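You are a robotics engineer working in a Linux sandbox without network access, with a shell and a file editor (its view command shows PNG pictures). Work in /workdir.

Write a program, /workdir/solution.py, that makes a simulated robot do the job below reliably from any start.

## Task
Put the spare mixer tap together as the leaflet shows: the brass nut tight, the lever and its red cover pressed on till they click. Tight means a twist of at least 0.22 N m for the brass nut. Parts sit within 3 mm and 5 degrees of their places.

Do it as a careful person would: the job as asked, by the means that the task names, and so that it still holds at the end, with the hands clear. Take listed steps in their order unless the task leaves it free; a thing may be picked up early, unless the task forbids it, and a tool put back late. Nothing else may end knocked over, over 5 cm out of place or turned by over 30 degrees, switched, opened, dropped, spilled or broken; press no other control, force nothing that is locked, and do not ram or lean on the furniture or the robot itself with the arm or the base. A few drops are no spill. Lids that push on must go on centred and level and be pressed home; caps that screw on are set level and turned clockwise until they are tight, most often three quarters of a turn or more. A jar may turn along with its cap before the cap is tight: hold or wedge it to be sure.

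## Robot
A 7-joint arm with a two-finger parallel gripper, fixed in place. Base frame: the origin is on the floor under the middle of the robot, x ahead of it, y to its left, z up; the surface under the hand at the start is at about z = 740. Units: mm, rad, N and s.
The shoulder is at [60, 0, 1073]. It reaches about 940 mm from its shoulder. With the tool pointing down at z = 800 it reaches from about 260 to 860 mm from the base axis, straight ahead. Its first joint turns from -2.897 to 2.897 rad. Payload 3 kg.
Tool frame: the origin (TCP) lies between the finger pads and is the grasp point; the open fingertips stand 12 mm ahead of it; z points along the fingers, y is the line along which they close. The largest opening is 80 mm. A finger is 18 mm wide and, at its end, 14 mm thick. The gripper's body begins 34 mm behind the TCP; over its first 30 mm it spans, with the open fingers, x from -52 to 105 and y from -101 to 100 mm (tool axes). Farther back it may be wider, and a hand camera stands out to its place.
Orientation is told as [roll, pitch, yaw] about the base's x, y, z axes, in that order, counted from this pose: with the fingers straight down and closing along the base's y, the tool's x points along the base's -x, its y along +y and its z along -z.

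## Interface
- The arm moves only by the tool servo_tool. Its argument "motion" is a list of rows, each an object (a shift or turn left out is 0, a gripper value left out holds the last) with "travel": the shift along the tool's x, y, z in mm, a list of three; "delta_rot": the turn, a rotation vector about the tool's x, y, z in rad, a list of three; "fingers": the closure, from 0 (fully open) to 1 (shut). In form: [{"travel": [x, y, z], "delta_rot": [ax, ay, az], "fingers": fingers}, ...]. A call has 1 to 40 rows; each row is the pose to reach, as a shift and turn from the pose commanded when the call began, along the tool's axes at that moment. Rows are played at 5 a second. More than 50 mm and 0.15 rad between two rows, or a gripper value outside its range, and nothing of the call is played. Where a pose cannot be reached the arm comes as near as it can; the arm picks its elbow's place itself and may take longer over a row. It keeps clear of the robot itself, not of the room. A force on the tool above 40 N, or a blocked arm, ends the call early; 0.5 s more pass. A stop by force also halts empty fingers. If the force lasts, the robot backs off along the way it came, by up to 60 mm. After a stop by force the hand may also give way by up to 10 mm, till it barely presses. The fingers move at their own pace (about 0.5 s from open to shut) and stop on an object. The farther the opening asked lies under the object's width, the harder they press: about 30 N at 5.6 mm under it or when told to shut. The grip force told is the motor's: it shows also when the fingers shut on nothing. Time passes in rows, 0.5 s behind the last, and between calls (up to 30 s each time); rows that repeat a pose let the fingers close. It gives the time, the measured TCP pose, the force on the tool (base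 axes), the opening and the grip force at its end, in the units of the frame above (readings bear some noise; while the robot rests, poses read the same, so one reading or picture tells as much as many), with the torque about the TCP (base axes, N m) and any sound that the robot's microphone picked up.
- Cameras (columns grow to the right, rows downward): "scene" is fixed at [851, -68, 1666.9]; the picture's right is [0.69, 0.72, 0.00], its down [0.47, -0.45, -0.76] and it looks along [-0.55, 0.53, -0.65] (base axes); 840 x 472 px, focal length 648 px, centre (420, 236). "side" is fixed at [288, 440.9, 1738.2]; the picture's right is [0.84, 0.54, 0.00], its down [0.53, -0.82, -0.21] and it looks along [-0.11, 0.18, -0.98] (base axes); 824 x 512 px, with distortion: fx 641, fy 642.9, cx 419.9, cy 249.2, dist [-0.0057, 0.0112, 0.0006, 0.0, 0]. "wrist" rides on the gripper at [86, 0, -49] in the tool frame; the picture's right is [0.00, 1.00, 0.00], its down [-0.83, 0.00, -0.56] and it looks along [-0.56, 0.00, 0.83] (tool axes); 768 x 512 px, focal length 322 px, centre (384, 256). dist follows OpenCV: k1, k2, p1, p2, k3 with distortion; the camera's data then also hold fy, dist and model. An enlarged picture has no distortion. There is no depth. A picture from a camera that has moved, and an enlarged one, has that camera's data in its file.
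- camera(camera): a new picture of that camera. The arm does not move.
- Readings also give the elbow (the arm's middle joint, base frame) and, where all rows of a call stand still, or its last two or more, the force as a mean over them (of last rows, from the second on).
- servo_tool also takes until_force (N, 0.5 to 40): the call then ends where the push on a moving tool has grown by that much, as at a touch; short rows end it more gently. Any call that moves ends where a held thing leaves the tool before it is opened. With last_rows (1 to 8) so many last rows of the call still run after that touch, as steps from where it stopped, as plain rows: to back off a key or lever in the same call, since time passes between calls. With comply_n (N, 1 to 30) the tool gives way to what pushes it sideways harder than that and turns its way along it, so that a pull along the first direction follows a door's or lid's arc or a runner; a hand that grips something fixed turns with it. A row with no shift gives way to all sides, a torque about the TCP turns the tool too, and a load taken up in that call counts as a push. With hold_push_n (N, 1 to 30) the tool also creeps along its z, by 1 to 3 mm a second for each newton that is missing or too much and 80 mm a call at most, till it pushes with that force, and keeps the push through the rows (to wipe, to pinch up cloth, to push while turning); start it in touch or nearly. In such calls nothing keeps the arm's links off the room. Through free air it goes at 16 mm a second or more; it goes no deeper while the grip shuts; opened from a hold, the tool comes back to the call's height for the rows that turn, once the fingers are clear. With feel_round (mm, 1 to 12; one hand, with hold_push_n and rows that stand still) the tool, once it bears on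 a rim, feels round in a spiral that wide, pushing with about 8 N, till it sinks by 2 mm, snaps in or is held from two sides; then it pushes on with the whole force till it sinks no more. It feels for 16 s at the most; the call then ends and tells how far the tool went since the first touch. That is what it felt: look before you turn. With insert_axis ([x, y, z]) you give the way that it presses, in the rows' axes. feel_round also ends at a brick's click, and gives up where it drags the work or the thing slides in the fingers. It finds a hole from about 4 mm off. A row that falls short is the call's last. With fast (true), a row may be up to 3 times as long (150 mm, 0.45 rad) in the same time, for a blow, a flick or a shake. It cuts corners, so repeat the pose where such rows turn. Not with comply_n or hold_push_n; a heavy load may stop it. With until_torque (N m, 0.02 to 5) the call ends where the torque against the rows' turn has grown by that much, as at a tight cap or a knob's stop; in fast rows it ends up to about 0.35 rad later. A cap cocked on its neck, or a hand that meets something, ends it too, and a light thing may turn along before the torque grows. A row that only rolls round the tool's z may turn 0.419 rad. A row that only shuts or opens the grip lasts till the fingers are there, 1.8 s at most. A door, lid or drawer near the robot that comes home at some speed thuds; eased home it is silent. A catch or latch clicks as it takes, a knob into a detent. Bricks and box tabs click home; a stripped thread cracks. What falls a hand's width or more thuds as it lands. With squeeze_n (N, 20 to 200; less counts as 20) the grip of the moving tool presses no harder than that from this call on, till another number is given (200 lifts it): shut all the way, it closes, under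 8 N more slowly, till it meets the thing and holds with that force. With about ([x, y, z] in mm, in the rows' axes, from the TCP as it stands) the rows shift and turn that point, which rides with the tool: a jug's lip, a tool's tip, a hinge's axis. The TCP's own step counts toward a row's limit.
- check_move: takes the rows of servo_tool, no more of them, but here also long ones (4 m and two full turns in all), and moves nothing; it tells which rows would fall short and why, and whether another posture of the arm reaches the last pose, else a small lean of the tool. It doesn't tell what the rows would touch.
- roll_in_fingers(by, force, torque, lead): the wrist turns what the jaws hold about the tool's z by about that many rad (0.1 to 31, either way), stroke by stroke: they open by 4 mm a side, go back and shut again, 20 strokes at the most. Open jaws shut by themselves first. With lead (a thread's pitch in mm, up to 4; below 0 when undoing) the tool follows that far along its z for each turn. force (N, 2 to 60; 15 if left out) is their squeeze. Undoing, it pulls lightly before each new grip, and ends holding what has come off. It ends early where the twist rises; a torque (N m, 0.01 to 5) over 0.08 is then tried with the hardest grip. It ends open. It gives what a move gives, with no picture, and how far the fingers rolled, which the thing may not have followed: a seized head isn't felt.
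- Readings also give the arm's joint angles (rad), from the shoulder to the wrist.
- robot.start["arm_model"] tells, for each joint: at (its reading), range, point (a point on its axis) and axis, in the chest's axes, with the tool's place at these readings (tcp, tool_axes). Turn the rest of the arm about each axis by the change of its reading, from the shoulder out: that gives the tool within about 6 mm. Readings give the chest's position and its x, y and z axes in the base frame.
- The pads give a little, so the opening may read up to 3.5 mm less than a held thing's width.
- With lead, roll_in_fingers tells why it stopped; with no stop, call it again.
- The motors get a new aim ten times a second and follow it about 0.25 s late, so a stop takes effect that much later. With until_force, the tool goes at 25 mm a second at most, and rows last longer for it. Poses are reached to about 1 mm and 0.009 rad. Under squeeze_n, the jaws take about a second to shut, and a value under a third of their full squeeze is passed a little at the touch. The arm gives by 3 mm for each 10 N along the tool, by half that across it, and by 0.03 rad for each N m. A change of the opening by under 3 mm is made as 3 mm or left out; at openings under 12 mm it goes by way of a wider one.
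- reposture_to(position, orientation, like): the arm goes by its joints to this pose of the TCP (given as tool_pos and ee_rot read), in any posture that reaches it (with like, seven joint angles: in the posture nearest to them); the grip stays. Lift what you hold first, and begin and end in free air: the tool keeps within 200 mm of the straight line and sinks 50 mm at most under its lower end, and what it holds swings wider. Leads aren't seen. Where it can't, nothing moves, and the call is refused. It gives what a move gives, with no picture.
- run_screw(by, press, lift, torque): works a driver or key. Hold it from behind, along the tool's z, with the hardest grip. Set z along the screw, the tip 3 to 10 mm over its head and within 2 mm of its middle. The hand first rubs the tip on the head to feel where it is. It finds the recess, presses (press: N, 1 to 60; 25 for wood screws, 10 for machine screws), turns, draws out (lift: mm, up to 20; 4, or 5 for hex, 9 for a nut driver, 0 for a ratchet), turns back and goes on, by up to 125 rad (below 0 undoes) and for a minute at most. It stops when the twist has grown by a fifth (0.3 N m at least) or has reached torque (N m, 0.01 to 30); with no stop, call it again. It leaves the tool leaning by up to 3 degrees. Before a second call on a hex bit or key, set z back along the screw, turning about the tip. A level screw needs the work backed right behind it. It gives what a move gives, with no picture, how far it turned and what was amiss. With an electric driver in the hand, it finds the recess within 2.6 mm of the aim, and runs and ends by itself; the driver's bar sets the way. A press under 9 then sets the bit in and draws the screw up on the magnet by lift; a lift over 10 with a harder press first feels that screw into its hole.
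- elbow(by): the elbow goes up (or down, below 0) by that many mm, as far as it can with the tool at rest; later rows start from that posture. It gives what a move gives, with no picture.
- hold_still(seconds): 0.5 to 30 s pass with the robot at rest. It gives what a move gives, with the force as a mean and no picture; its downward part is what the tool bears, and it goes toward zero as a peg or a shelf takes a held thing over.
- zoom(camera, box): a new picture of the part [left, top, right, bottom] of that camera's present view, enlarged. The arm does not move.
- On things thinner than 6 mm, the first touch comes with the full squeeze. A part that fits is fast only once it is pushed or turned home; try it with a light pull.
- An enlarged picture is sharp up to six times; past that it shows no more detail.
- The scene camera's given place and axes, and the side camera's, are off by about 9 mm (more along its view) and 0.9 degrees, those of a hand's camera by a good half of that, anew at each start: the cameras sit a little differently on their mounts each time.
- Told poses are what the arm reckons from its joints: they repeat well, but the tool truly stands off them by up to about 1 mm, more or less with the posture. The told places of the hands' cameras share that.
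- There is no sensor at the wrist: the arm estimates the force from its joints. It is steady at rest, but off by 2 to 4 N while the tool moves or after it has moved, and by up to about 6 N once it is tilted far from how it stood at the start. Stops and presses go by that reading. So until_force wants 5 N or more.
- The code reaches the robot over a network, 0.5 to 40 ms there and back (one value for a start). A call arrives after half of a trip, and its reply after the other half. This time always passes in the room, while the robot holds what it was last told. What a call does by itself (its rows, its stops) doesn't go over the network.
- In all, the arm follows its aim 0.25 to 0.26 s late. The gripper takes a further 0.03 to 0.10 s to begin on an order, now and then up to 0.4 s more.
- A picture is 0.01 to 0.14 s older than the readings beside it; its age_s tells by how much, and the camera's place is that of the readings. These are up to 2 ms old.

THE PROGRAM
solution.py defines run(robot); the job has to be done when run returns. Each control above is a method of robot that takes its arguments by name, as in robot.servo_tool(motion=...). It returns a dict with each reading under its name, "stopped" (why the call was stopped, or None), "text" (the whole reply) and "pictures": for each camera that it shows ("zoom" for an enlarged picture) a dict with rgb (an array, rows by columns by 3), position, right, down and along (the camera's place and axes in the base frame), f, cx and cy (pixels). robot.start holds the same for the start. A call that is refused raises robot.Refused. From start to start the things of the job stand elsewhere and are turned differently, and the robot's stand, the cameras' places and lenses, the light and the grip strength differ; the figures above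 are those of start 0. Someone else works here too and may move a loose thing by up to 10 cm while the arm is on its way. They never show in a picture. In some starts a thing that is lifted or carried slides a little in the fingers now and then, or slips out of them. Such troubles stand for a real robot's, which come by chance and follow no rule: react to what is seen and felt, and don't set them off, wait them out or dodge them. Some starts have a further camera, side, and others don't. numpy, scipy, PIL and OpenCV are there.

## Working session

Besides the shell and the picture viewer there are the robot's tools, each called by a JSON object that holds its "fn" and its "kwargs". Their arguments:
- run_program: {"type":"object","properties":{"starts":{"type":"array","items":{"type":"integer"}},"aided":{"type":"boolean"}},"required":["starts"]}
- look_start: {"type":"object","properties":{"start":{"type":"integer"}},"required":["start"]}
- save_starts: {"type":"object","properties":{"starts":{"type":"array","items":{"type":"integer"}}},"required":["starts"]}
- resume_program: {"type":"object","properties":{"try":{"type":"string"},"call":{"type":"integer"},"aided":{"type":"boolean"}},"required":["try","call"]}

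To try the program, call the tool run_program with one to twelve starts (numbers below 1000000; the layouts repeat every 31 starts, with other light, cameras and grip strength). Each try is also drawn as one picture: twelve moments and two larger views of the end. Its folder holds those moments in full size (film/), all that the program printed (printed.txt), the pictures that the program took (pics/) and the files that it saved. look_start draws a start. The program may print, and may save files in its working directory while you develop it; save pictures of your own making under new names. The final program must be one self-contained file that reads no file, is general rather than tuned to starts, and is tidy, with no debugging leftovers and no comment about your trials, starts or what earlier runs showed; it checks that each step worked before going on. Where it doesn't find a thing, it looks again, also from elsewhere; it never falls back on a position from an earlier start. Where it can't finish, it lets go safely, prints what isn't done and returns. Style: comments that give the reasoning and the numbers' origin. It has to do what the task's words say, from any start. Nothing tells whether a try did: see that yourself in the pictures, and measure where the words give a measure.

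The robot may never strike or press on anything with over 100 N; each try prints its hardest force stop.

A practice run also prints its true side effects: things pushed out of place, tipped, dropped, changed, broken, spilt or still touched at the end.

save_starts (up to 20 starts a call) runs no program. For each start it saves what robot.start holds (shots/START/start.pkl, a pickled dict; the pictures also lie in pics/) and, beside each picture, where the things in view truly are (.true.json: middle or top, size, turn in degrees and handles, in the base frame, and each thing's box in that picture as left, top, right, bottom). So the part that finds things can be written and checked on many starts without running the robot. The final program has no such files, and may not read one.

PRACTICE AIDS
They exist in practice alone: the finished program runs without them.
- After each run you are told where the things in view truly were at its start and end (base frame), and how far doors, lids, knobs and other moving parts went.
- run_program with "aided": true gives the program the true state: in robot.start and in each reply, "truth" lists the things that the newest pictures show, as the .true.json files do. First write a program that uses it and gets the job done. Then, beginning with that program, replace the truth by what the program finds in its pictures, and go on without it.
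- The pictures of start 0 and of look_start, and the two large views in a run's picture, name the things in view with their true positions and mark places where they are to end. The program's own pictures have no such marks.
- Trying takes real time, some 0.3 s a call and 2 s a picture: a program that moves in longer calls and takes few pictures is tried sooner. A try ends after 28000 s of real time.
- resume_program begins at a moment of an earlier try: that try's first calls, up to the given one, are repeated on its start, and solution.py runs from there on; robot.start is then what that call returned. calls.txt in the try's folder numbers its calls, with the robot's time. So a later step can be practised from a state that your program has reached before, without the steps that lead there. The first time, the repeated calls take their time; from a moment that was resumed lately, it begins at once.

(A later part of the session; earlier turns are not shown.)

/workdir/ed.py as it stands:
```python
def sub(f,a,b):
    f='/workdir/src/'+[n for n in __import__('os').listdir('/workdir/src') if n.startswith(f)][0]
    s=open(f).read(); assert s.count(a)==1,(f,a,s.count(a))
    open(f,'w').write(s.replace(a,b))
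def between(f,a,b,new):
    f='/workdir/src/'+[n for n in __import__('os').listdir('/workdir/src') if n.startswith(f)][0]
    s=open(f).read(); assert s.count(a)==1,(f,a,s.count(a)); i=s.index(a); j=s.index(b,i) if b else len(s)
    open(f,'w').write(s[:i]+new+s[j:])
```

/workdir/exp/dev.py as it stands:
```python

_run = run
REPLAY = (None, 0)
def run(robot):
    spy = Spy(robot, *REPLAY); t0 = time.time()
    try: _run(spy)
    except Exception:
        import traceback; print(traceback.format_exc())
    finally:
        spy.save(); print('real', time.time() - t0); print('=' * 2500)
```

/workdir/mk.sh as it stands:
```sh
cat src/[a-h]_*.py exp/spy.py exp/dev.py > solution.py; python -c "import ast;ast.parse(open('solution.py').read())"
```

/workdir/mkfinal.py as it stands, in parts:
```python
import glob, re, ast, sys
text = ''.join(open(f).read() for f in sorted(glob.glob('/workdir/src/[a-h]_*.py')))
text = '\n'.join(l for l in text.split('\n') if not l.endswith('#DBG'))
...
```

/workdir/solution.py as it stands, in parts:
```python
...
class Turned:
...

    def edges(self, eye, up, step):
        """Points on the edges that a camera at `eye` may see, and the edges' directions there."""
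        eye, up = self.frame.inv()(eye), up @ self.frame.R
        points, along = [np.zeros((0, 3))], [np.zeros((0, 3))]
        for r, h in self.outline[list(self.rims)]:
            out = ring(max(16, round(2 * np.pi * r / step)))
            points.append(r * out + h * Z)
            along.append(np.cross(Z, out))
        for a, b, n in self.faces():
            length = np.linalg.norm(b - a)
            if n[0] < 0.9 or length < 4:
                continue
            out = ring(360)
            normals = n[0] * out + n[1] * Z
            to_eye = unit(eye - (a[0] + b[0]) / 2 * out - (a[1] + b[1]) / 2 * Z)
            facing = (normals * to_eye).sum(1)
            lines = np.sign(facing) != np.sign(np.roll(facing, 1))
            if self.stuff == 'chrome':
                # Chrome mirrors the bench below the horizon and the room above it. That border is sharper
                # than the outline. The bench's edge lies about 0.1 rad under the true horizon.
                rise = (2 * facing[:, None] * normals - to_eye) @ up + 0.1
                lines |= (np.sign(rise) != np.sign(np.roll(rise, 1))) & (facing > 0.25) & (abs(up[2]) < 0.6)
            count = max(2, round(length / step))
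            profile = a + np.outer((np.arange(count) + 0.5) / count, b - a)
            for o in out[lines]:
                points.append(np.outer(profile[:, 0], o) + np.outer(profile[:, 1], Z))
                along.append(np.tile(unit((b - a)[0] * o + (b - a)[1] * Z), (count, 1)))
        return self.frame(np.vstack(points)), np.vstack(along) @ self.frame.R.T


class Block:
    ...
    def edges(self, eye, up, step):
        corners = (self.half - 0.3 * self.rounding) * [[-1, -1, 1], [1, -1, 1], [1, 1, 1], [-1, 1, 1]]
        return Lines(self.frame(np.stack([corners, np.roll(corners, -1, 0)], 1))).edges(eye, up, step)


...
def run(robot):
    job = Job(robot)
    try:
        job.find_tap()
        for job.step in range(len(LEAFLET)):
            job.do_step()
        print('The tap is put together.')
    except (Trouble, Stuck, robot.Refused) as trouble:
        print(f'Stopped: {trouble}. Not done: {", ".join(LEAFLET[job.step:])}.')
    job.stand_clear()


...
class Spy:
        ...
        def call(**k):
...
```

```bash
cd /workdir && cat > /tmp/e3.py <<'EOF'
import sys; sys.path.insert(0,'/workdir')
from ed import *
sub('h','''    except (Trouble, Stuck, robot.Refused) as trouble:
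        print(f'Stopped''','''    except Exception as trouble:        # whatever the cause, the hand still has to let go safely
        print(f'Stopped''')
sub('b','''    def edges(self, eye, up, step):
        points, along = [], []
        for a, b in self.ends:''','''    def edges(self, eye, up, step):
        """They are the same from everywhere; `eye` and `up` only match the solids' call."""
        points, along = [], []
        for a, b in self.ends:''')
EOF
python /tmp/e3.py; python mkfinal.py; cp solution.py bak/final_a.py; grep -c DBG solution.py; grep -nE 'open\(|pickle|VERBOSE|truth|import ' solution.py; sed -n '760,775p;935,945p' solution.py
```

```text
arg unused eye edges 232
arg unused up edges 232
2002 lines
0
6:import copy
7:import functools
8:import heapq
9:import itertools
10:from collections import namedtuple
12:import cv2
13:import numpy as np
14:from scipy.ndimage import gaussian_filter1d, maximum_filter
15:from scipy.spatial import cKDTree
16:from scipy.spatial.transform import Rotation
17:from scipy.stats import norm, qmc
    speeds = np.ones(int(np.ceil(rows + 1e-6)))
    if rows > 2:
        speeds = np.r_[0.4, speeds[1:], 0.6, 0.25]
    return [Pose(turn(leans[0] + s * (leans[1] - leans[0])) @ fingers_down(yaw + s * yaw_change),
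                 SHOULDER + turn(Z * s * arc) @ (first + s * (last - first))) for s in np.cumsum(speeds) / speeds.sum()]


class Arm:
    """The robot's calls, in terms of poses in the base frame."""

    def __init__(self, robot):
        self.robot = robot
        self.mount = MOUNT
        self.bench = None
        self.clicked = False
        self.note(robot.start)
        if stuff not in self.stacks:
            self.stacks[stuff] = np.dstack([np.rint(100 * layer).astype(np.uint8) for layer in self.layers(stuff)])
        return self.stacks[stuff]

    def explain(self, shape, pose):
        """Takes a known thing's pixels out, so that they aren't taken for another thing."""
        stuffs = {'chrome' if s == 'white' else s for s in shape.stuff} - {'dark'}
        for view, unexplained in zip(self.views, self.unexplained):
            outline = np.zeros_like(unexplained)
            radius = int(4 * view.focal / np.linalg.norm(pose.t - view.camera.t)) + 1
            for pixel in np.clip(view.project(pose(shape.points)), -99, 9999).astype(int):
```

{"fn": "run_program", "kwargs": {"starts": [21,22,23,24,25,26,27,28,29,30]}}

```text
start 21: the program ran to its end; ended at 743 s after 365 calls; force stops 0; side effects: none; picture: runs/037_start21/film.png
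truly, at the start (base frame, mm): base seal middle [373.0, 456.0, 762.0], turned -38.0 degrees; plinth ring middle [644.0, 278.0, 747.0], turned -45.0 degrees; slip ring middle [429.0, 527.0, 762.0], turned -38.0 degrees; swivel spout middle [532.0, 260.0, 771.0], turned 138.0 degrees; slip ring middle [485.0, 598.0, 762.0], turned -38.0 degrees; tap cartridge middle [685.0, 201.0, 774.0], turned -21.0 degrees; dome cover middle [587.0, 97.0, 758.0], turned 107.0 degrees; brass nut middle [672.0, 470.0, 748.0], turned 144.0 degrees; spare tap lever middle [826.0, 301.0, 758.0], turned -24.0 degrees; screw cover middle [538.0, 486.0, 746.0], turned -34.0 degrees
truly, at the end (base frame, mm): base seal middle [564.0, 380.0, 754.0], turned -68.0 degrees; plinth ring middle [564.0, 380.0, 764.0], turned -90.0 degrees; slip ring middle [564.0, 380.0, 774.0], turned -53.0 degrees; swivel spout middle [512.0, 433.0, 819.0], turned -45.0 degrees; slip ring middle [564.0, 381.0, 835.0], turned -43.0 degrees; tap cartridge middle [564.0, 380.0, 859.0], turned 1.0 degrees; dome cover middle [564.0, 381.0, 856.0], turned 136.0 degrees; brass nut middle [564.0, 380.0, 855.0], turned 91.0 degrees; spare tap lever middle [537.0, 406.0, 895.0], turned -44.0 degrees; screw cover middle [564.0, 380.0, 908.0], turned -90.0 degrees; tap leaflet middle [773.0, 612.0, 873.0], turned -45.0 degrees; tap parts board middle [394.0, 555.0, 766.0], turned -38.0 degrees
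The tap is put together.

start 22: the program ran to its end; ended at 589 s after 301 calls; force stops 0; side effects: none; picture: runs/037_start22/film.png
truly, at the start (base frame, mm): base seal middle [471.0, 28.0, 762.0], turned -99.0 degrees; plinth ring middle [665.0, -287.0, 747.0], turned 6.0 degrees; slip ring middle [560.0, 14.0, 762.0], turned -99.0 degrees; swivel spout middle [652.0, 161.0, 772.0], turned 168.0 degrees; slip ring middle [649.0, -1.0, 762.0], turned -99.0 degrees; tap cartridge middle [756.0, -78.0, 774.0], turned 96.0 degrees; dome cover middle [487.0, -252.0, 758.0], turned 156.0 degrees; brass nut middle [559.0, -418.0, 748.0], turned -162.0 degrees; spare tap lever middle [669.0, -447.0, 758.0], turned -4.0 degrees; screw cover middle [731.0, -285.0, 746.0], turned 31.0 degrees; rail knob middle [578.0, 245.0, 752.0], turned -90.0 degrees; rail knob middle [578.0, 305.0, 752.0], turned -90.0 degrees; tap parts board middle [567.0, 58.0, 766.0], turned -99.0 degrees; cutlery pot middle [673.0, 275.0, 787.0], turned -90.0 degrees
truly, at the end (base frame, mm): base seal middle [617.0, -130.0, 754.0], turned -113.0 degrees; plinth ring middle [618.0, -130.0, 764.0], turned 16.0 degrees; slip ring middle [618.0, -129.0, 835.0], turned -113.0 degrees; swivel spout middle [617.0, -56.0, 819.0], turned -89.0 degrees; slip ring middle [618.0, -130.0, 774.0], turned -134.0 degrees; tap cartridge middle [618.0, -130.0, 859.0], turned 90.0 degrees; dome cover middle [618.0, -129.0, 856.0], turned 173.0 degrees; brass nut middle [618.0, -130.0, 855.0], turned -161.0 degrees; spare tap lever middle [617.0, -92.0, 895.0], turned -89.0 degrees; screw cover middle [618.0, -130.0, 908.0], turned 22.0 degrees; tap parts board middle [567.0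, 58.0, 766.0], turned -99.0 degrees; tap leaflet middle [920.0, -72.0, 873.0], turned -90.0 degrees
The tap is put together.

start 23: the program ran to its end; ended at 684 s after 338 calls; force stops 0; side effects: none; picture: runs/037_start23/film.png
truly, at the start (base frame, mm): base seal middle [350.0, 492.0, 762.0], turned -36.0 degrees; plinth ring middle [527.0, 340.0, 747.0], turned -46.0 degrees; slip ring middle [403.0, 565.0, 762.0], turned -36.0 degrees; swivel spout middle [385.0, 339.0, 771.0], turned 168.0 degrees; slip ring middle [455.0, 638.0, 762.0], turned -36.0 degrees; tap cartridge middle [633.0, 426.0, 774.0], turned -63.0 degrees; dome cover middle [502.0, 215.0, 758.0], turned -120.0 degrees; brass nut middle [612.0, 568.0, 748.0], turned -22.0 degrees; spare tap lever middle [754.0, 201.0, 758.0], turned -179.0 degrees; screw cover middle [536.0, 713.0, 746.0], turned 26.0 degrees
truly, at the end (base frame, mm): base seal middle [529.0, 486.0, 755.0], turned -45.0 degrees; plinth ring middle [529.0, 487.0, 764.0], turned -37.0 degrees; slip ring middle [529.0, 486.0, 774.0], turned -49.0 degrees; swivel spout middle [477.0, 539.0, 819.0], turned -45.0 degrees; slip ring middle [529.0, 487.0, 835.0], turned -72.0 degrees; tap cartridge middle [529.0, 487.0, 859.0], turned -33.0 degrees; dome cover middle [529.0, 486.0, 856.0], turned -104.0 degrees; brass nut middle [529.0, 486.0, 855.0], turned 176.0 degrees; spare tap lever middle [502.0, 513.0, 895.0], turned -44.0 degrees; screw cover middle [529.0, 487.0, 908.0], turned 28.0 degrees; tap parts board middle [366.0, 591.0, 766.0], turned -36.0 degrees; tap leaflet middle [791.0, 654.0, 873.0], turned -43.0 degrees
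The tap is put together.

start 24: the program ran to its end; ended at 735 s after 365 calls; force stops 0; side effects: none; picture: runs/037_start24/film.png
truly, at the start (base frame, mm): base seal middle [235.0, 558.0, 762.0], turned -57.0 degrees; plinth ring middle [590.0, 343.0, 747.0], turned 37.0 degrees; slip ring middle [311.0, 606.0, 762.0], turned -57.0 degrees; swivel spout middle [352.0, 487.0, 771.0], turned -134.0 degrees; slip ring middle [387.0, 655.0, 762.0], turned -57.0 degrees; tap cartridge middle [703.0, 385.0, 774.0], turned -106.0 degrees; dome cover middle [509.0, 386.0, 758.0], turned -31.0 degrees; brass nut middle [691.0, 479.0, 748.0], turned -120.0 degrees; spare tap lever middle [816.0, 318.0, 758.0], turned -147.0 degrees; screw cover middle [564.0, 523.0, 746.0], turned 66.0 degrees
truly, at the end (base frame, mm): base seal middle [458.0, 486.0, 755.0], turned -90.0 degrees; plinth ring middle [458.0, 487.0, 764.0], turned 58.0 degrees; slip ring middle [459.0, 486.0, 774.0], turned -73.0 degrees; swivel spout middle [406.0, 539.0, 819.0], turned -45.0 degrees; slip ring middle [458.0, 487.0, 835.0], turned -67.0 degrees; tap cartridge middle [458.0, 487.0, 859.0], turned -85.0 degrees; dome cover middle [458.0, 487.0, 856.0], turned -4.0 degrees; brass nut middle [458.0, 486.0, 855.0], turned -126.0 degrees; spare tap lever middle [431.0, 513.0, 895.0], turned -44.0 degrees; screw cover middle [458.0, 487.0, 908.0], turned 68.0 degrees; tap parts board middle [287.0, 644.0, 766.0], turned -57.0 degrees; tap leaflet middle [687.0, 716.0, 873.0], turned -43.0 degrees
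The tap is put together.

start 25: the program ran to its end; ended at 637 s after 317 calls; force stops 0; side effects: none; picture: runs/037_start25/film.png
truly, at the start (base frame, mm): base seal middle [53.0, 563.0, 762.0], turned 8.0 degrees; plinth ring middle [399.0, 516.0, 747.0], turned 115.0 degrees; slip ring middle [40.0, 652.0, 762.0], turned 8.0 degrees; swivel spout middle [158.0, 544.0, 772.0], turned 80.0 degrees; slip ring middle [26.0, 741.0, 762.0], turned 8.0 degrees; tap cartridge middle [286.0, 803.0, 774.0], turned -139.0 degrees; dome cover middle [530.0, 547.0, 758.0], turned -74.0 degrees; brass nut middle [357.0, 691.0, 748.0], turned 27.0 degrees; spare tap lever middle [491.0, 737.0, 758.0], turned -26.0 degrees; screw cover middle [299.0, 570.0, 746.0], turned -135.0 degrees; tap parts board middle [-5.0, 645.0, 766.0], turned 8.0 degrees
truly, at the end (base frame, mm): base seal middle [230.0, 668.0, 754.0], turned 8.0 degrees; plinth ring middle [230.0, 667.0, 764.0], turned 130.0 degrees; slip ring middle [230.0, 668.0, 774.0], turned -6.0 degrees; swivel spout middle [156.0, 668.0, 819.0], turned 0.0 degrees; slip ring middle [229.0, 668.0, 835.0], turned 2.0 degrees; tap cartridge middle [230.0, 668.0, 859.0], turned -132.0 degrees; dome cover middle [230.0, 668.0, 856.0], turned -50.0 degrees; brass nut middle [230.0, 668.0, 855.0], turned 23.0 degrees; spare tap lever middle [192.0, 667.0, 895.0], turned 1.0 degrees; screw cover middle [230.0, 668.0, 908.0], turned -142.0 degrees; tap leaflet middle [268.0, 967.0, 873.0], turned -2.0 degrees; tap parts board middle [-5.0, 645.0, 766.0], turned 8.0 degrees
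The tap is put together.

start 26: the program ran to its end; ended at 632 s after 314 calls; force stops 0; side effects: none; picture: runs/037_start26/film.png
truly, at the start (base frame, mm): base seal middle [-8.0, 637.0, 762.0], turned -6.0 degrees; plinth ring middle [289.0, 664.0, 747.0], turned 162.0 degrees; slip ring middle [1.0, 727.0, 762.0], turned -6.0 degrees; swivel spout middle [-90.0, 719.0, 797.0], turned -96.0 degrees; slip ring middle [10.0, 816.0, 762.0], turned -6.0 degrees; tap cartridge middle [287.0, 741.0, 774.0], turned -46.0 degrees; dome cover middle [229.0, 541.0, 758.0], turned 75.0 degrees; brass nut middle [185.0, 786.0, 748.0], turned 91.0 degrees; spare tap lever middle [407.0, 746.0, 758.0], turned -112.0 degrees; screw cover middle [491.0, 489.0, 746.0], turned 8.0 degrees
truly, at the end (base frame, mm): base seal middle [180.0, 668.0, 754.0], turned -111.0 degrees; plinth ring middle [180.0, 667.0, 764.0], turned -163.0 degrees; slip ring middle [180.0, 668.0, 774.0], turned -97.0 degrees; swivel spout middle [106.0, 668.0, 819.0], turned 0.0 degrees; slip ring middle [180.0, 668.0, 835.0], turned -18.0 degrees; tap cartridge middle [181.0, 668.0, 859.0], turned -42.0 degrees; dome cover middle [180.0, 668.0, 856.0], turned 75.0 degrees; brass nut middle [180.0, 668.0, 855.0], turned 68.0 degrees; spare tap lever middle [143.0, 667.0, 895.0], turned 1.0 degrees; screw cover middle [181.0, 668.0, 908.0], turned 43.0 degrees; tap leaflet middle [180.0, 987.0, 873.0], turned 0.0 degrees; tap parts board middle [-44.0, 731.0, 766.0], turned -6.0 degrees
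The tap is put together.

start 27: the program ran to its end; ended at 902 s after 419 calls; force stops 0; side effects: none; picture: runs/037_start27/film.png
truly, at the start (base frame, mm): base seal middle [393.0, 432.0, 762.0], turned -44.0 degrees; plinth ring middle [504.0, 244.0, 747.0], turned -160.0 degrees; slip ring middle [456.0, 497.0, 762.0], turned -44.0 degrees; swivel spout middle [494.0, 265.0, 771.0], turned 132.0 degrees; slip ring middle [519.0, 561.0, 762.0], turned -44.0 degrees; tap cartridge middle [772.0, 301.0, 774.0], turned -24.0 degrees; dome cover middle [621.0, 520.0, 758.0], turned -78.0 degrees; brass nut middle [599.0, 104.0, 748.0], turned -103.0 degrees; spare tap lever middle [837.0, 344.0, 758.0], turned 144.0 degrees; screw cover middle [637.0, 236.0, 746.0], turned -81.0 degrees; rail knob middle [271.0, 617.0, 752.0], turned -45.0 degrees; rail knob middle [228.0, 660.0, 752.0], turned -45.0 degrees; cutlery pot middle [317.0, 706.0, 787.0], turned -45.0 degrees; tap parts board middle [424.0, 528.0, 766.0], turned -44.0 degrees
truly, at the end (base frame, mm): base seal middle [564.0, 381.0, 754.0], turned -68.0 degrees; plinth ring middle [564.0, 380.0, 764.0], turned 179.0 degrees; slip ring middle [564.0, 380.0, 774.0], turned -60.0 degrees; swivel spout middle [512.0, 433.0, 819.0], turned -46.0 degrees; slip ring middle [564.0, 380.0, 835.0], turned 144.0 degrees; tap cartridge middle [564.0, 380.0, 859.0], turned -10.0 degrees; dome cover middle [564.0, 381.0, 856.0], turned -86.0 degrees; brass nut middle [564.0, 380.0, 855.0], turned -105.0 degrees; spare tap lever middle [537.0, 407.0, 895.0], turned -44.0 degrees; screw cover middle [564.0, 380.0, 908.0], turned -67.0 degrees; tap parts board middle [424.0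, 528.0, 766.0], turned -44.0 degrees; tap leaflet middle [809.0, 580.0, 873.0], turned -45.0 degrees
The tap is put together.

start 28: the program ran to its end; ended at 422 s after 200 calls; force stops 0; side effects: none; picture: runs/037_start28/film.png
truly, at the start (base frame, mm): base seal middle [71.0, 524.0, 762.0], turned -33.0 degrees; plinth ring middle [471.0, 598.0, 747.0], turned -82.0 degrees; slip ring middle [120.0, 599.0, 762.0], turned -33.0 degrees; swivel spout middle [36.0, 634.0, 797.0], turned -123.0 degrees; slip ring middle [169.0, 674.0, 762.0], turned -33.0 degrees; tap cartridge middle [587.0, 608.0, 774.0], turned -139.0 degrees; dome cover middle [501.0, 716.0, 758.0], turned -50.0 degrees; brass nut middle [317.0, 744.0, 748.0], turned 43.0 degrees; spare tap lever middle [537.0, 497.0, 758.0], turned -162.0 degrees; screw cover middle [407.0, 649.0, 746.0], turned -39.0 degrees; rail knob middle [-95.0, 578.0, 752.0], turned 0.0 degrees; cutlery pot middle [-125.0, 673.0, 787.0], turned 0.0 degrees; tap parts board middle [82.0, 624.0, 766.0], turned -33.0 degrees; rail knob middle [-155.0, 578.0, 752.0], turned 0.0 degrees
truly, at the end (base frame, mm): base seal middle [280.0, 617.0, 755.0], turned -137.0 degrees; plinth ring middle [280.0, 617.0, 764.0], turned -64.0 degrees; slip ring middle [280.0, 618.0, 773.0], turned -105.0 degrees; swivel spout middle [206.0, 618.0, 824.0], turned 0.0 degrees; slip ring middle [281.0, 618.0, 778.0], turned -152.0 degrees; tap cartridge middle [578.0, 376.0, 774.0], turned -152.0 degrees; dome cover middle [213.0, 434.0, 758.0], turned -38.0 degrees; brass nut middle [317.0, 744.0, 748.0], turned 43.0 degrees; spare tap lever middle [537.0, 497.0, 758.0], turned -162.0 degrees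; screw cover middle [351.0, 431.0, 746.0], turned -45.0 degrees
Stopped: the hand finds no way to take the slip ring. Not done: slip ring, cartridge, brass nut, dome cover, lever, red cover.

start 29: the program ran to its end; ended at 679 s after 335 calls; force stops 0; side effects: none; picture: runs/037_start29/film.png
truly, at the start (base frame, mm): base seal middle [9.0, 535.0, 762.0], turned 9.0 degrees; plinth ring middle [471.0, 702.0, 747.0], turned 92.0 degrees; slip ring middle [-5.0, 624.0, 762.0], turned 9.0 degrees; swivel spout middle [-149.0, 460.0, 760.0], turned 120.0 degrees; slip ring middle [-19.0, 713.0, 762.0], turned 9.0 degrees; tap cartridge middle [288.0, 637.0, 774.0], turned 98.0 degrees; dome cover middle [383.0, 566.0, 758.0], turned 4.0 degrees; brass nut middle [457.0, 781.0, 748.0], turned 100.0 degrees; spare tap lever middle [227.0, 787.0, 758.0], turned 69.0 degrees; screw cover middle [226.0, 525.0, 746.0], turned 163.0 degrees
truly, at the end (base frame, mm): base seal middle [180.0, 669.0, 754.0], turned -2.0 degrees; plinth ring middle [180.0, 667.0, 764.0], turned 112.0 degrees; slip ring middle [180.0, 668.0, 774.0], turned -9.0 degrees; swivel spout middle [106.0, 668.0, 819.0], turned 0.0 degrees; slip ring middle [180.0, 668.0, 835.0], turned -8.0 degrees; tap cartridge middle [180.0, 668.0, 859.0], turned 156.0 degrees; dome cover middle [180.0, 668.0, 856.0], turned 24.0 degrees; brass nut middle [180.0, 668.0, 855.0], turned -127.0 degrees; spare tap lever middle [143.0, 667.0, 895.0], turned 1.0 degrees; screw cover middle [180.0, 668.0, 908.0], turned 167.0 degrees; tap leaflet middle [217.0, 969.0, 873.0], turned 2.0 degrees; tap parts board middle [-49.0, 617.0, 766.0], turned 9.0 degrees
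The tap is put together.

start 30: the program ran to its end; ended at 835 s after 403 calls; force stops 0; side effects: none; picture: runs/037_start30/film.png
truly, at the start (base frame, mm): base seal middle [472.0, 430.0, 762.0], turned -45.0 degrees; plinth ring middle [711.0, 225.0, 747.0], turned 155.0 degrees; slip ring middle [536.0, 494.0, 762.0], turned -45.0 degrees; swivel spout middle [431.0, 654.0, 760.0], turned 40.0 degrees; slip ring middle [600.0, 557.0, 762.0], turned -45.0 degrees; tap cartridge middle [758.0, 414.0, 774.0], turned 61.0 degrees; dome cover middle [816.0, 261.0, 758.0], turned 115.0 degrees; brass nut middle [624.0, 47.0, 748.0], turned 20.0 degrees; spare tap lever middle [431.0, 214.0, 758.0], turned 24.0 degrees; screw cover middle [576.0, 175.0, 746.0], turned -89.0 degrees; rail knob middle [306.0, 582.0, 752.0], turned -45.0 degrees; tap parts board middle [504.0, 525.0, 766.0], turned -45.0 degrees; rail knob middle [264.0, 624.0, 752.0], turned -45.0 degrees; cutlery pot middle [351.0, 672.0, 787.0], turned -45.0 degrees
truly, at the end (base frame, mm): base seal middle [600.0, 344.0, 754.0], turned -43.0 degrees; plinth ring middle [599.0, 345.0, 764.0], turned 164.0 degrees; slip ring middle [600.0, 345.0, 774.0], turned -68.0 degrees; swivel spout middle [547.0, 398.0, 819.0], turned -45.0 degrees; slip ring middle [599.0, 345.0, 835.0], turned -57.0 degrees; tap cartridge middle [599.0, 345.0, 859.0], turned 63.0 degrees; dome cover middle [599.0, 345.0, 856.0], turned 126.0 degrees; brass nut middle [600.0, 345.0, 855.0], turned 25.0 degrees; spare tap lever middle [572.0, 371.0, 895.0], turned -44.0 degrees; screw cover middle [599.0, 345.0, 908.0], turned -71.0 degrees; tap parts board middle [504.0, 525.0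, 766.0], turned -45.0 degrees; tap leaflet middle [825.0, 570.0, 873.0], turned -45.0 degrees
The tap is put together.
```

View /workdir/runs/037_start28/film.png

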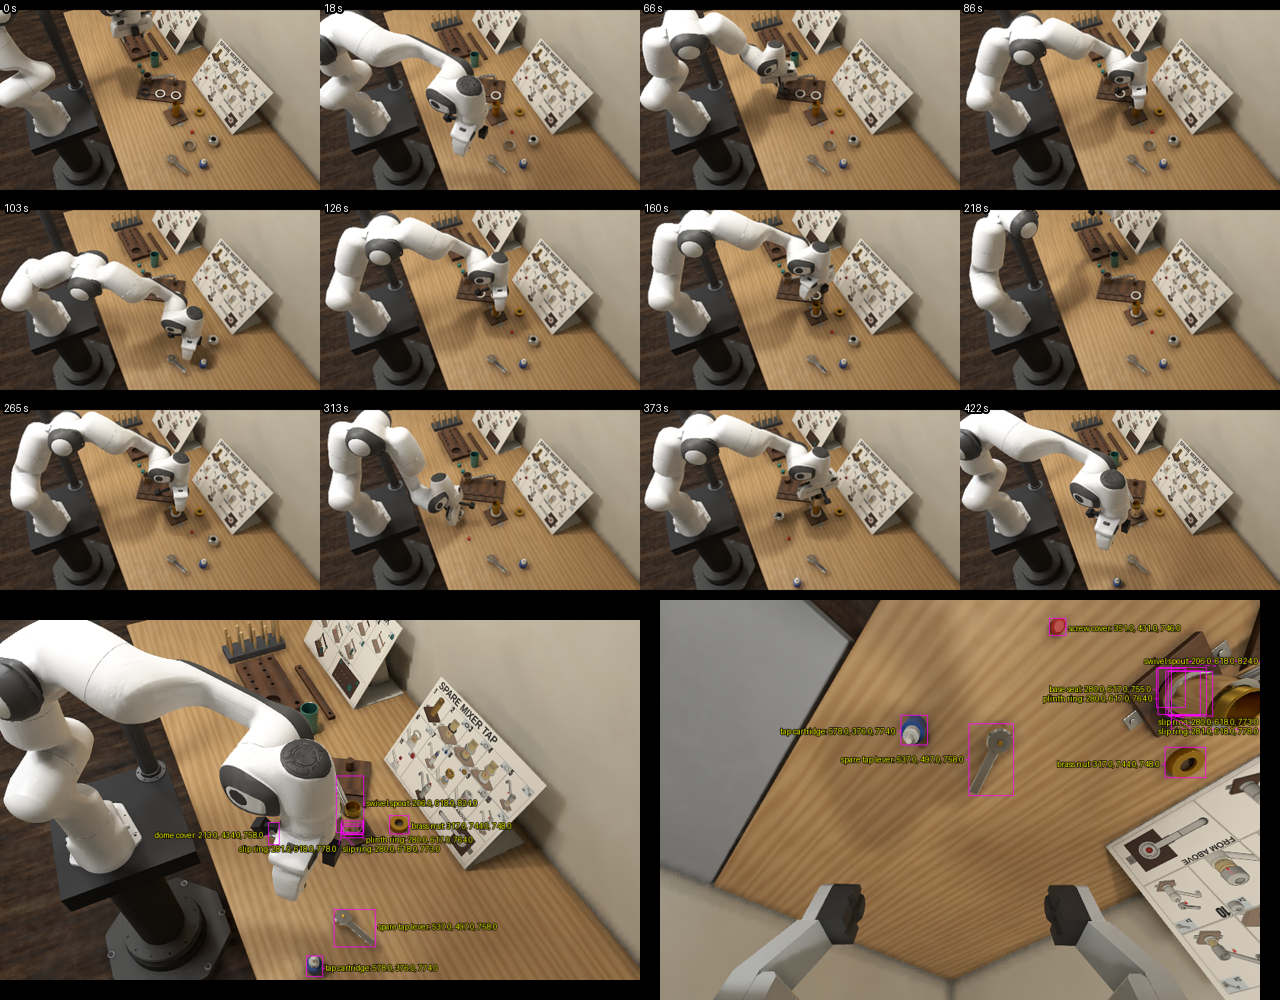

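```bash
cd /workdir; ls runs/037_start28 runs/037_start28/film; sed -n '25,200p' runs/037_start28/calls.txt | tr '\n' ';' | sed 's/ s servo_tool//g' | cut -c1-2500; ls runs/037_start28/pics | grep png | tr '\n' ' '
```

```text
runs/037_start28:
calls.txt
film
film.png
pics
printed.txt
solution.py

runs/037_start28/film:
00_0s.png
01_18s.png
02_66s.png
03_86s.png
04_103s.png
05_126s.png
06_160s.png
07_218s.png
08_265s.png
09_313s.png
10_373s.png
11_422s.png
25 66.8 s zoom;26 68.3;27 71.2;28 72.2;29 73.5;30 75.5;31 80.7;32 80.7 s zoom;33 82.0;34 82.9;35 83.9;36 84.8;37 85.8;38 87.7;39 88.8;40 90.2;41 92.3;42 92.4 s zoom;43 96.1;44 96.1 s zoom;45 97.5;46 100.5;47 101.4;48 102.4;49 103.3;50 104.3;51 105.6;52 107.5;53 111.3;54 111.4 s zoom;55 112.7;56 113.6;57 114.6;58 115.5;59 116.5;60 119.0;61 122.2;62 123.5;63 125.7;64 125.7 s zoom;65 129.8;66 129.8 s zoom;67 131.2;68 134.2;69 135.2;70 136.1;71 137.1;72 138.0;73 139.3;74 141.3;75 145.9;76 145.9 s zoom;77 147.0;78 148.0;79 150.5;80 153.3;81 154.6;82 156.8;83 156.8 s zoom;84 160.2;85 160.2 s zoom;86 164.5;87 164.5 s zoom;88 177.0;89 177.1 s zoom;90 179.2;91 179.3 s zoom;92 181.3;93 181.3 s zoom;94 183.5;95 183.6 s zoom;96 186.4;97 186.5 s zoom;98 188.7;99 188.7 s zoom;100 217.6;101 217.7 s zoom;102 218.9;103 218.9 s zoom;104 234.7;105 235.8 s elbow;106 235.8 s zoom;107 237.2;108 240.2;109 241.1;110 242.1;111 243.4;112 245.4;113 251.4;114 251.4 s zoom;115 252.5;116 253.5;117 254.4;118 255.4;119 256.5;120 259.1;121 261.8;122 263.2;123 265.3;124 265.4 s zoom;125 271.2;126 271.2 s zoom;127 272.6;128 275.5;129 276.4;130 277.8;131 279.7;132 282.7;133 285.5;134 287.3;135 288.3;136 289.6;137 291.8;138 296.6;139 296.6 s zoom;140 298.0;141 300.9;142 301.9;143 302.8;144 303.8;145 305.1;146 307.1;147 313.5;148 316.2;149 318.3;150 319.2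;151 320.6;152 322.7;153 328.6;154 328.6 s zoom;155 330.0;156 332.9;157 333.9;158 334.8;159 335.8;160 336.7;161 338.1;162 340.0;163 343.6;164 346.4;165 348.5;166 349.4;167 350.8;168 353.0;169 358.6;170 358.6 s zoom;171 360.1;172 363.0;173 364.0;174 365.3;175 367.3;176 373.5;177 373.5 s zoom;178 374.6;179 375.5;180 376.5;181 377.4;182 378.4;183 380.9;184 385.4;185 386.8;186 388.9;187 389.0 s zoom;188 394.4;189 394.4 s zoom;190 396.6;191 396.7 s zoom;192 398.6;193 398.7 s zoom;194 401.2;195 401.2 s zoom;196 404.0;197 404.1 s zoom;198 406.4;199 406.5 s zoom;200 422.4;
000_scene.png 000_side.png 000_wrist.png 004_zoom.png 006_zoom.png 008_zoom.png 011_zoom.png 013_zoom.png 015_zoom.png 018_zoom.png 021_zoom.png 024_zoom.png 027_zoom.png 031_zoom.png 040_zoom.png 052_zoom.png 054_zoom.png 067_zoom.png 079_zoom.png 081_zoom.png 093_zoom.png 101_zoom.png 104_zoom.png 106_zoom.png 109_zoom.png 111_zoom.png 113_zoom.png 115_zoom.png 118_zoom.png 120_zoom.png 123_zoom.png 125_zoom.png 129_zoom.png 138_zoom.png 149_zoom.png 151_zoom.png 166_zoom.png 182_zoom.png 200_zoom.png 208_zoom.png 218_zoom.png 221_zoom.png 223_zoom.png 225_zoom.png 227_zoom.png 229_zoom.png 231_zoom.png 
```

```bash
cd /workdir && python -c "
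import cv2,numpy as np
d='runs/037_start28/pics/'
ims=[cv2.resize(cv2.imread(d+f'{n:03d}_zoom.png'),(576,384)) for n in (93,101,104,106,123,125,129,149,208)]
cv2.imwrite('/tmp/a.png',np.vstack([np.hstack(ims[i:i+3]) for i in (0,3,6)]))"; cat runs/037_start28/pics/101_zoom.json | head -c 700
```

```text
{"position": [252.1, 535.7, 937.2], "right": [-0.9415, 0.3369, 0.0001], "down": [0.2773, 0.7749, 0.5681], "along": [0.1912, 0.535, -0.8229], "f": 1322.2, "cx": 398.4, "cy": 391.5, "age_s": 0.046}
```

View /tmp/a.png

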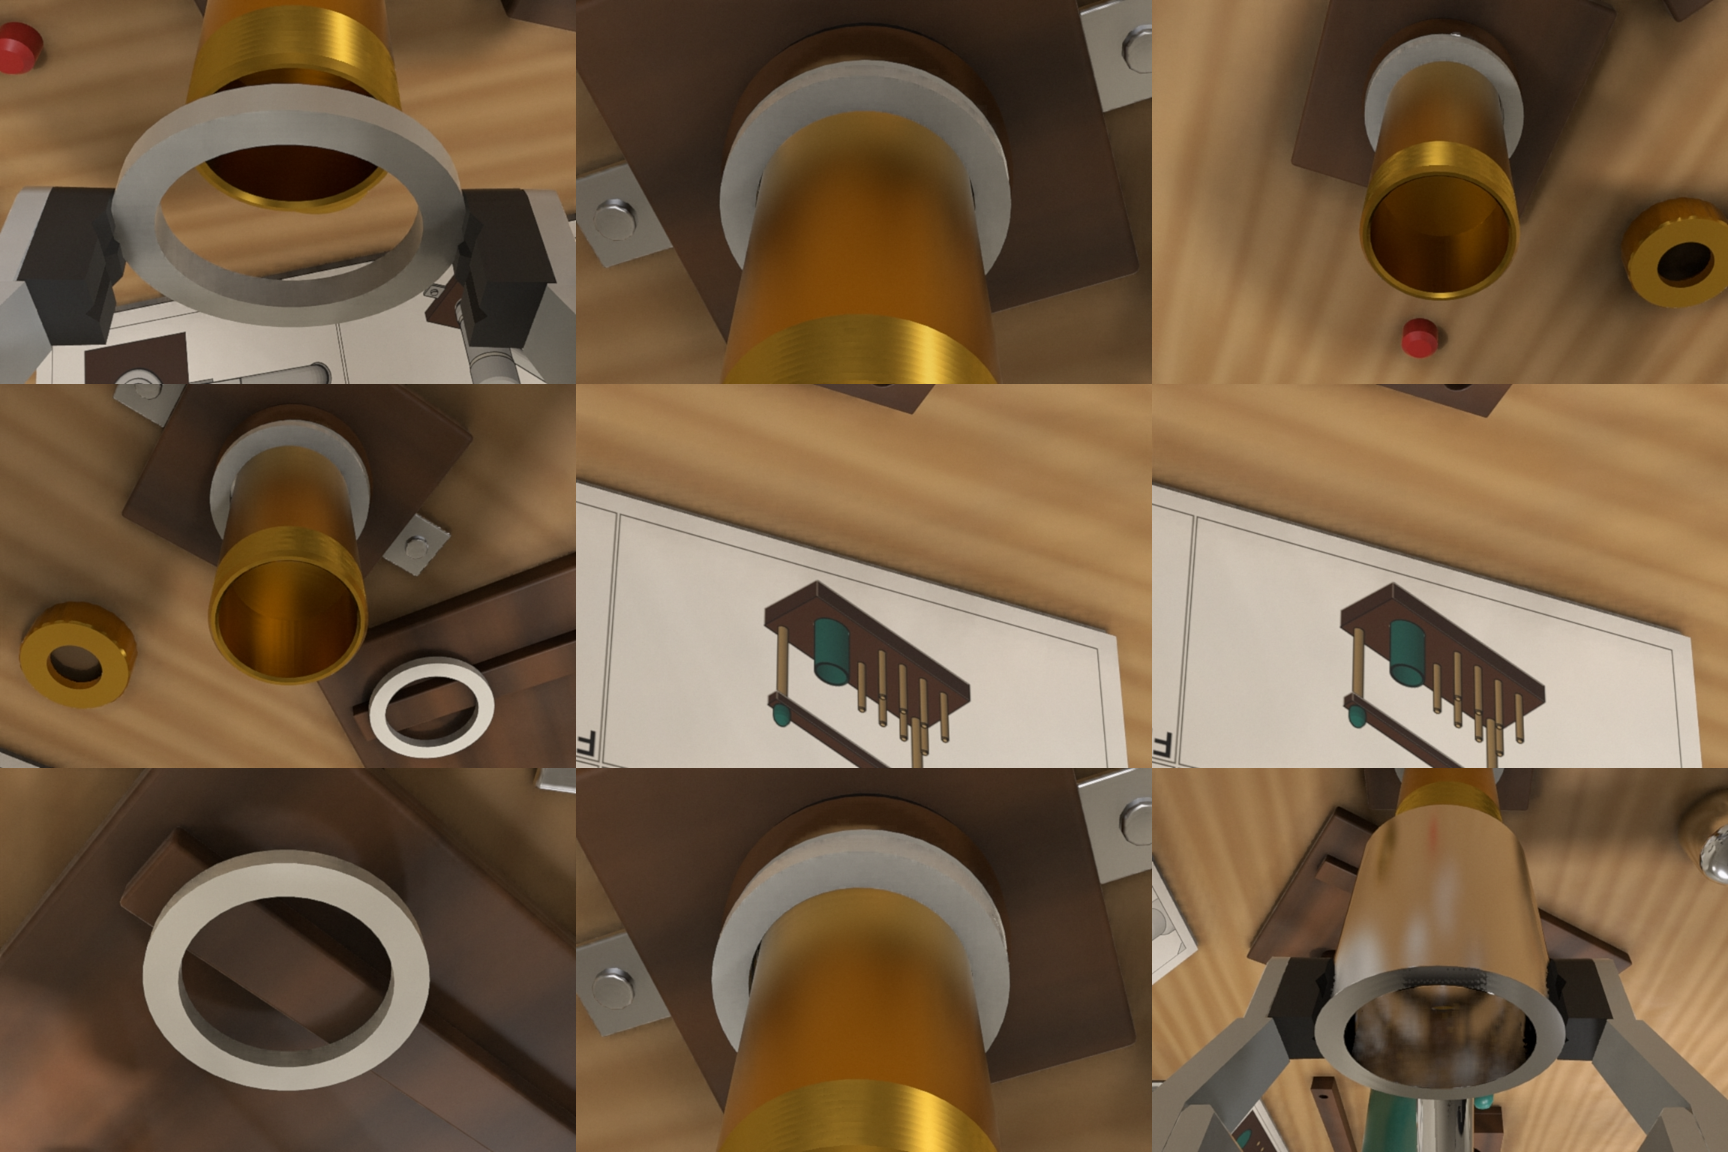

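```bash
cd /workdir && sh mk.sh; grep -h 'SEAT slip ring' runs/03[1-6]*/printed.txt runs/028*/printed.txt | awk '{print $4, $(NF-1), substr($NF,1,4)}' | sort -k2 -n | tr '\n' ';' | cut -c1-2500
```

```text
2 0.18 0.02;2 0.19 0.01;2 0.19 0.02;2 0.19 0.02;2 0.22 0.00;2 0.23 0.00;2 0.25 0.0;2 0.25 0.00;2 0.26 0.00;2 0.26 0.00;2 0.27 0.0;2 0.27 0.00;2 0.27 0.00;2 0.27 0.00;2 0.27 0.00;2 0.27 0.00;2 0.27 0.03;2 0.27 0.04;2 0.28 0.0;2 0.28 0.0;2 0.28 0.0;2 0.28 0.00;2 0.28 0.00;2 0.28 0.01;2 0.28 0.02;2 0.28 0.03;2 0.28 0.04;2 0.29 0.0;2 0.29 0.00;2 0.29 0.00;2 0.29 0.05;2 0.29 0.06;2 0.3 0.00;2 0.3 0.00;2 0.3 0.03;2 0.3 0.04;2 0.3 0.04;2 0.31 0.00;2 0.31 0.01;2 0.32 0.02;2 0.33 0.05;2 0.34 0.01;2 0.34 0.02;2 0.35 0.00;2 0.35 0.02;2 0.36 0.05;2 0.38 0.01;2 0.38 0.02;2 0.38 0.03;2 0.38 0.04;2 0.38 0.06;2 0.39 0.00;2 0.39 0.02;2 0.39 0.07;2 0.4 0.00;2 0.4 0.01;2 0.4 0.02;2 0.41 0.00;2 0.41 0.03;2 0.41 0.08;2 0.43 0.07;2 0.43 0.07;2 0.49 0.06;2 0.5 0.07;2 0.5 0.08;2 0.54 0.07;2 0.56 0.09;2 0.57 0.08;2 0.57 0.08;2 0.58 0.10;2 0.6 0.07;2 0.62 0.07;1 0.64 0.22;1 0.65 0.44;1 0.68 0.14;2 0.68 0.14;1 0.71 0.19;1 0.72 0.57;1 0.72 0.73;1 0.72 0.78;1 0.73 0.59;1 0.74 0.69;1 0.75 0.55;1 0.76 0.46;1 0.76 0.56;1 0.77 0.34;1 0.77 0.39;1 0.77 0.54;1 0.77 0.71;2 0.77 0.10;1 0.78 0.26;1 0.78 0.33;1 0.78 0.55;1 0.78 0.73;1 0.79 0.06;1 0.79 0.24;1 0.79 0.30;1 0.79 0.31;1 0.79 0.58;1 0.79 0.66;1 0.79 0.89;2 0.79 0.10;1 0.8 0.04;1 0.8 0.11;1 0.8 0.19;1 0.8 0.26;1 0.8 0.38;1 0.8 0.41;1 0.8 0.42;1 0.8 0.43;1 0.8 0.43;1 0.8 0.48;1 0.8 0.48;1 0.8 0.50;1 0.8 0.57;1 0.81 0.07;1 0.81 0.18;1 0.81 0.19;1 0.81 0.20;1 0.81 0.22;1 0.81 0.30;1 0.81 0.37;1 0.81 0.39;1 0.82 0.18;1 0.82 0.20;1 0.82 0.25;1 0.82 0.38;1 0.82 0.48;1 0.82 0.48;1 0.83 0.17;1 0.83 0.21;1 0.83 0.34;1 0.83 0.37;1 0.83 0.47;1 0.83 0.57;1 0.83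 0.57;1 0.83 0.67;1 0.84 0.03;1 0.84 0.16;1 0.84 0.19;1 0.84 0.19;1 0.84 0.23;1 0.84 0.24;1 0.84 0.27;2 0.84 0.09;1 0.85 0.08;1 0.85 0.12;1 0.85 0.34;1 0.85 0.35;1 0.86 0.12;1 0.86 0.13;1 0.86 0.14;1 0.86 0.18;2 0.91 0.08;
```

{"fn": "run_program", "kwargs": {"starts": [28]}}

```text
start 28: the program ran to its end; ended at 704 s after 355 calls; force stops 0; side effects: none; picture: runs/038_start28/film.png
truly, at the start (base frame, mm): base seal middle [71.0, 524.0, 762.0], turned -33.0 degrees; plinth ring middle [471.0, 598.0, 747.0], turned -82.0 degrees; slip ring middle [120.0, 599.0, 762.0], turned -33.0 degrees; swivel spout middle [36.0, 634.0, 797.0], turned -123.0 degrees; slip ring middle [169.0, 674.0, 762.0], turned -33.0 degrees; tap cartridge middle [587.0, 608.0, 774.0], turned -139.0 degrees; dome cover middle [501.0, 716.0, 758.0], turned -50.0 degrees; brass nut middle [317.0, 744.0, 748.0], turned 43.0 degrees; spare tap lever middle [537.0, 497.0, 758.0], turned -162.0 degrees; screw cover middle [407.0, 649.0, 746.0], turned -39.0 degrees; rail knob middle [-95.0, 578.0, 752.0], turned 0.0 degrees; cutlery pot middle [-125.0, 673.0, 787.0], turned 0.0 degrees; tap parts board middle [82.0, 624.0, 766.0], turned -33.0 degrees; rail knob middle [-155.0, 578.0, 752.0], turned 0.0 degrees
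truly, at the end (base frame, mm): base seal middle [281.0, 618.0, 755.0], turned -135.0 degrees; plinth ring middle [279.0, 618.0, 764.0], turned -66.0 degrees; slip ring middle [281.0, 618.0, 774.0], turned -105.0 degrees; swivel spout middle [206.0, 618.0, 819.0], turned 0.0 degrees; slip ring middle [280.0, 618.0, 835.0], turned -37.0 degrees; tap cartridge middle [280.0, 618.0, 859.0], turned -122.0 degrees; dome cover middle [280.0, 618.0, 856.0], turned -40.0 degrees; brass nut middle [280.0, 618.0, 855.0], turned -13.0 degrees; spare tap lever middle [243.0, 617.0, 895.0], turned 1.0 degrees; screw cover middle [280.0, 618.0, 908.0], turned -34.0 degrees; tap parts board middle [82.0, 624.0, 766.0], turned -33.0 degrees; tap leaflet middle [297.0, 922.0, 873.0], turned 1.0 degrees
===============================================================================================================================================================================================================================================================================================================================================================================================================================================================================================================================================================================================================================================================================================================================================================================================================================================================================================================================================================================================================================================================================================================================================================================================================================================================================================================================================================================================================================================================================================================================================================================================================================================================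====================================================================================================================================================================================================================================================================================================================================================================================================================================================================================================================================================================================================================================================================================================================================================================================================================================================================================================================================
```

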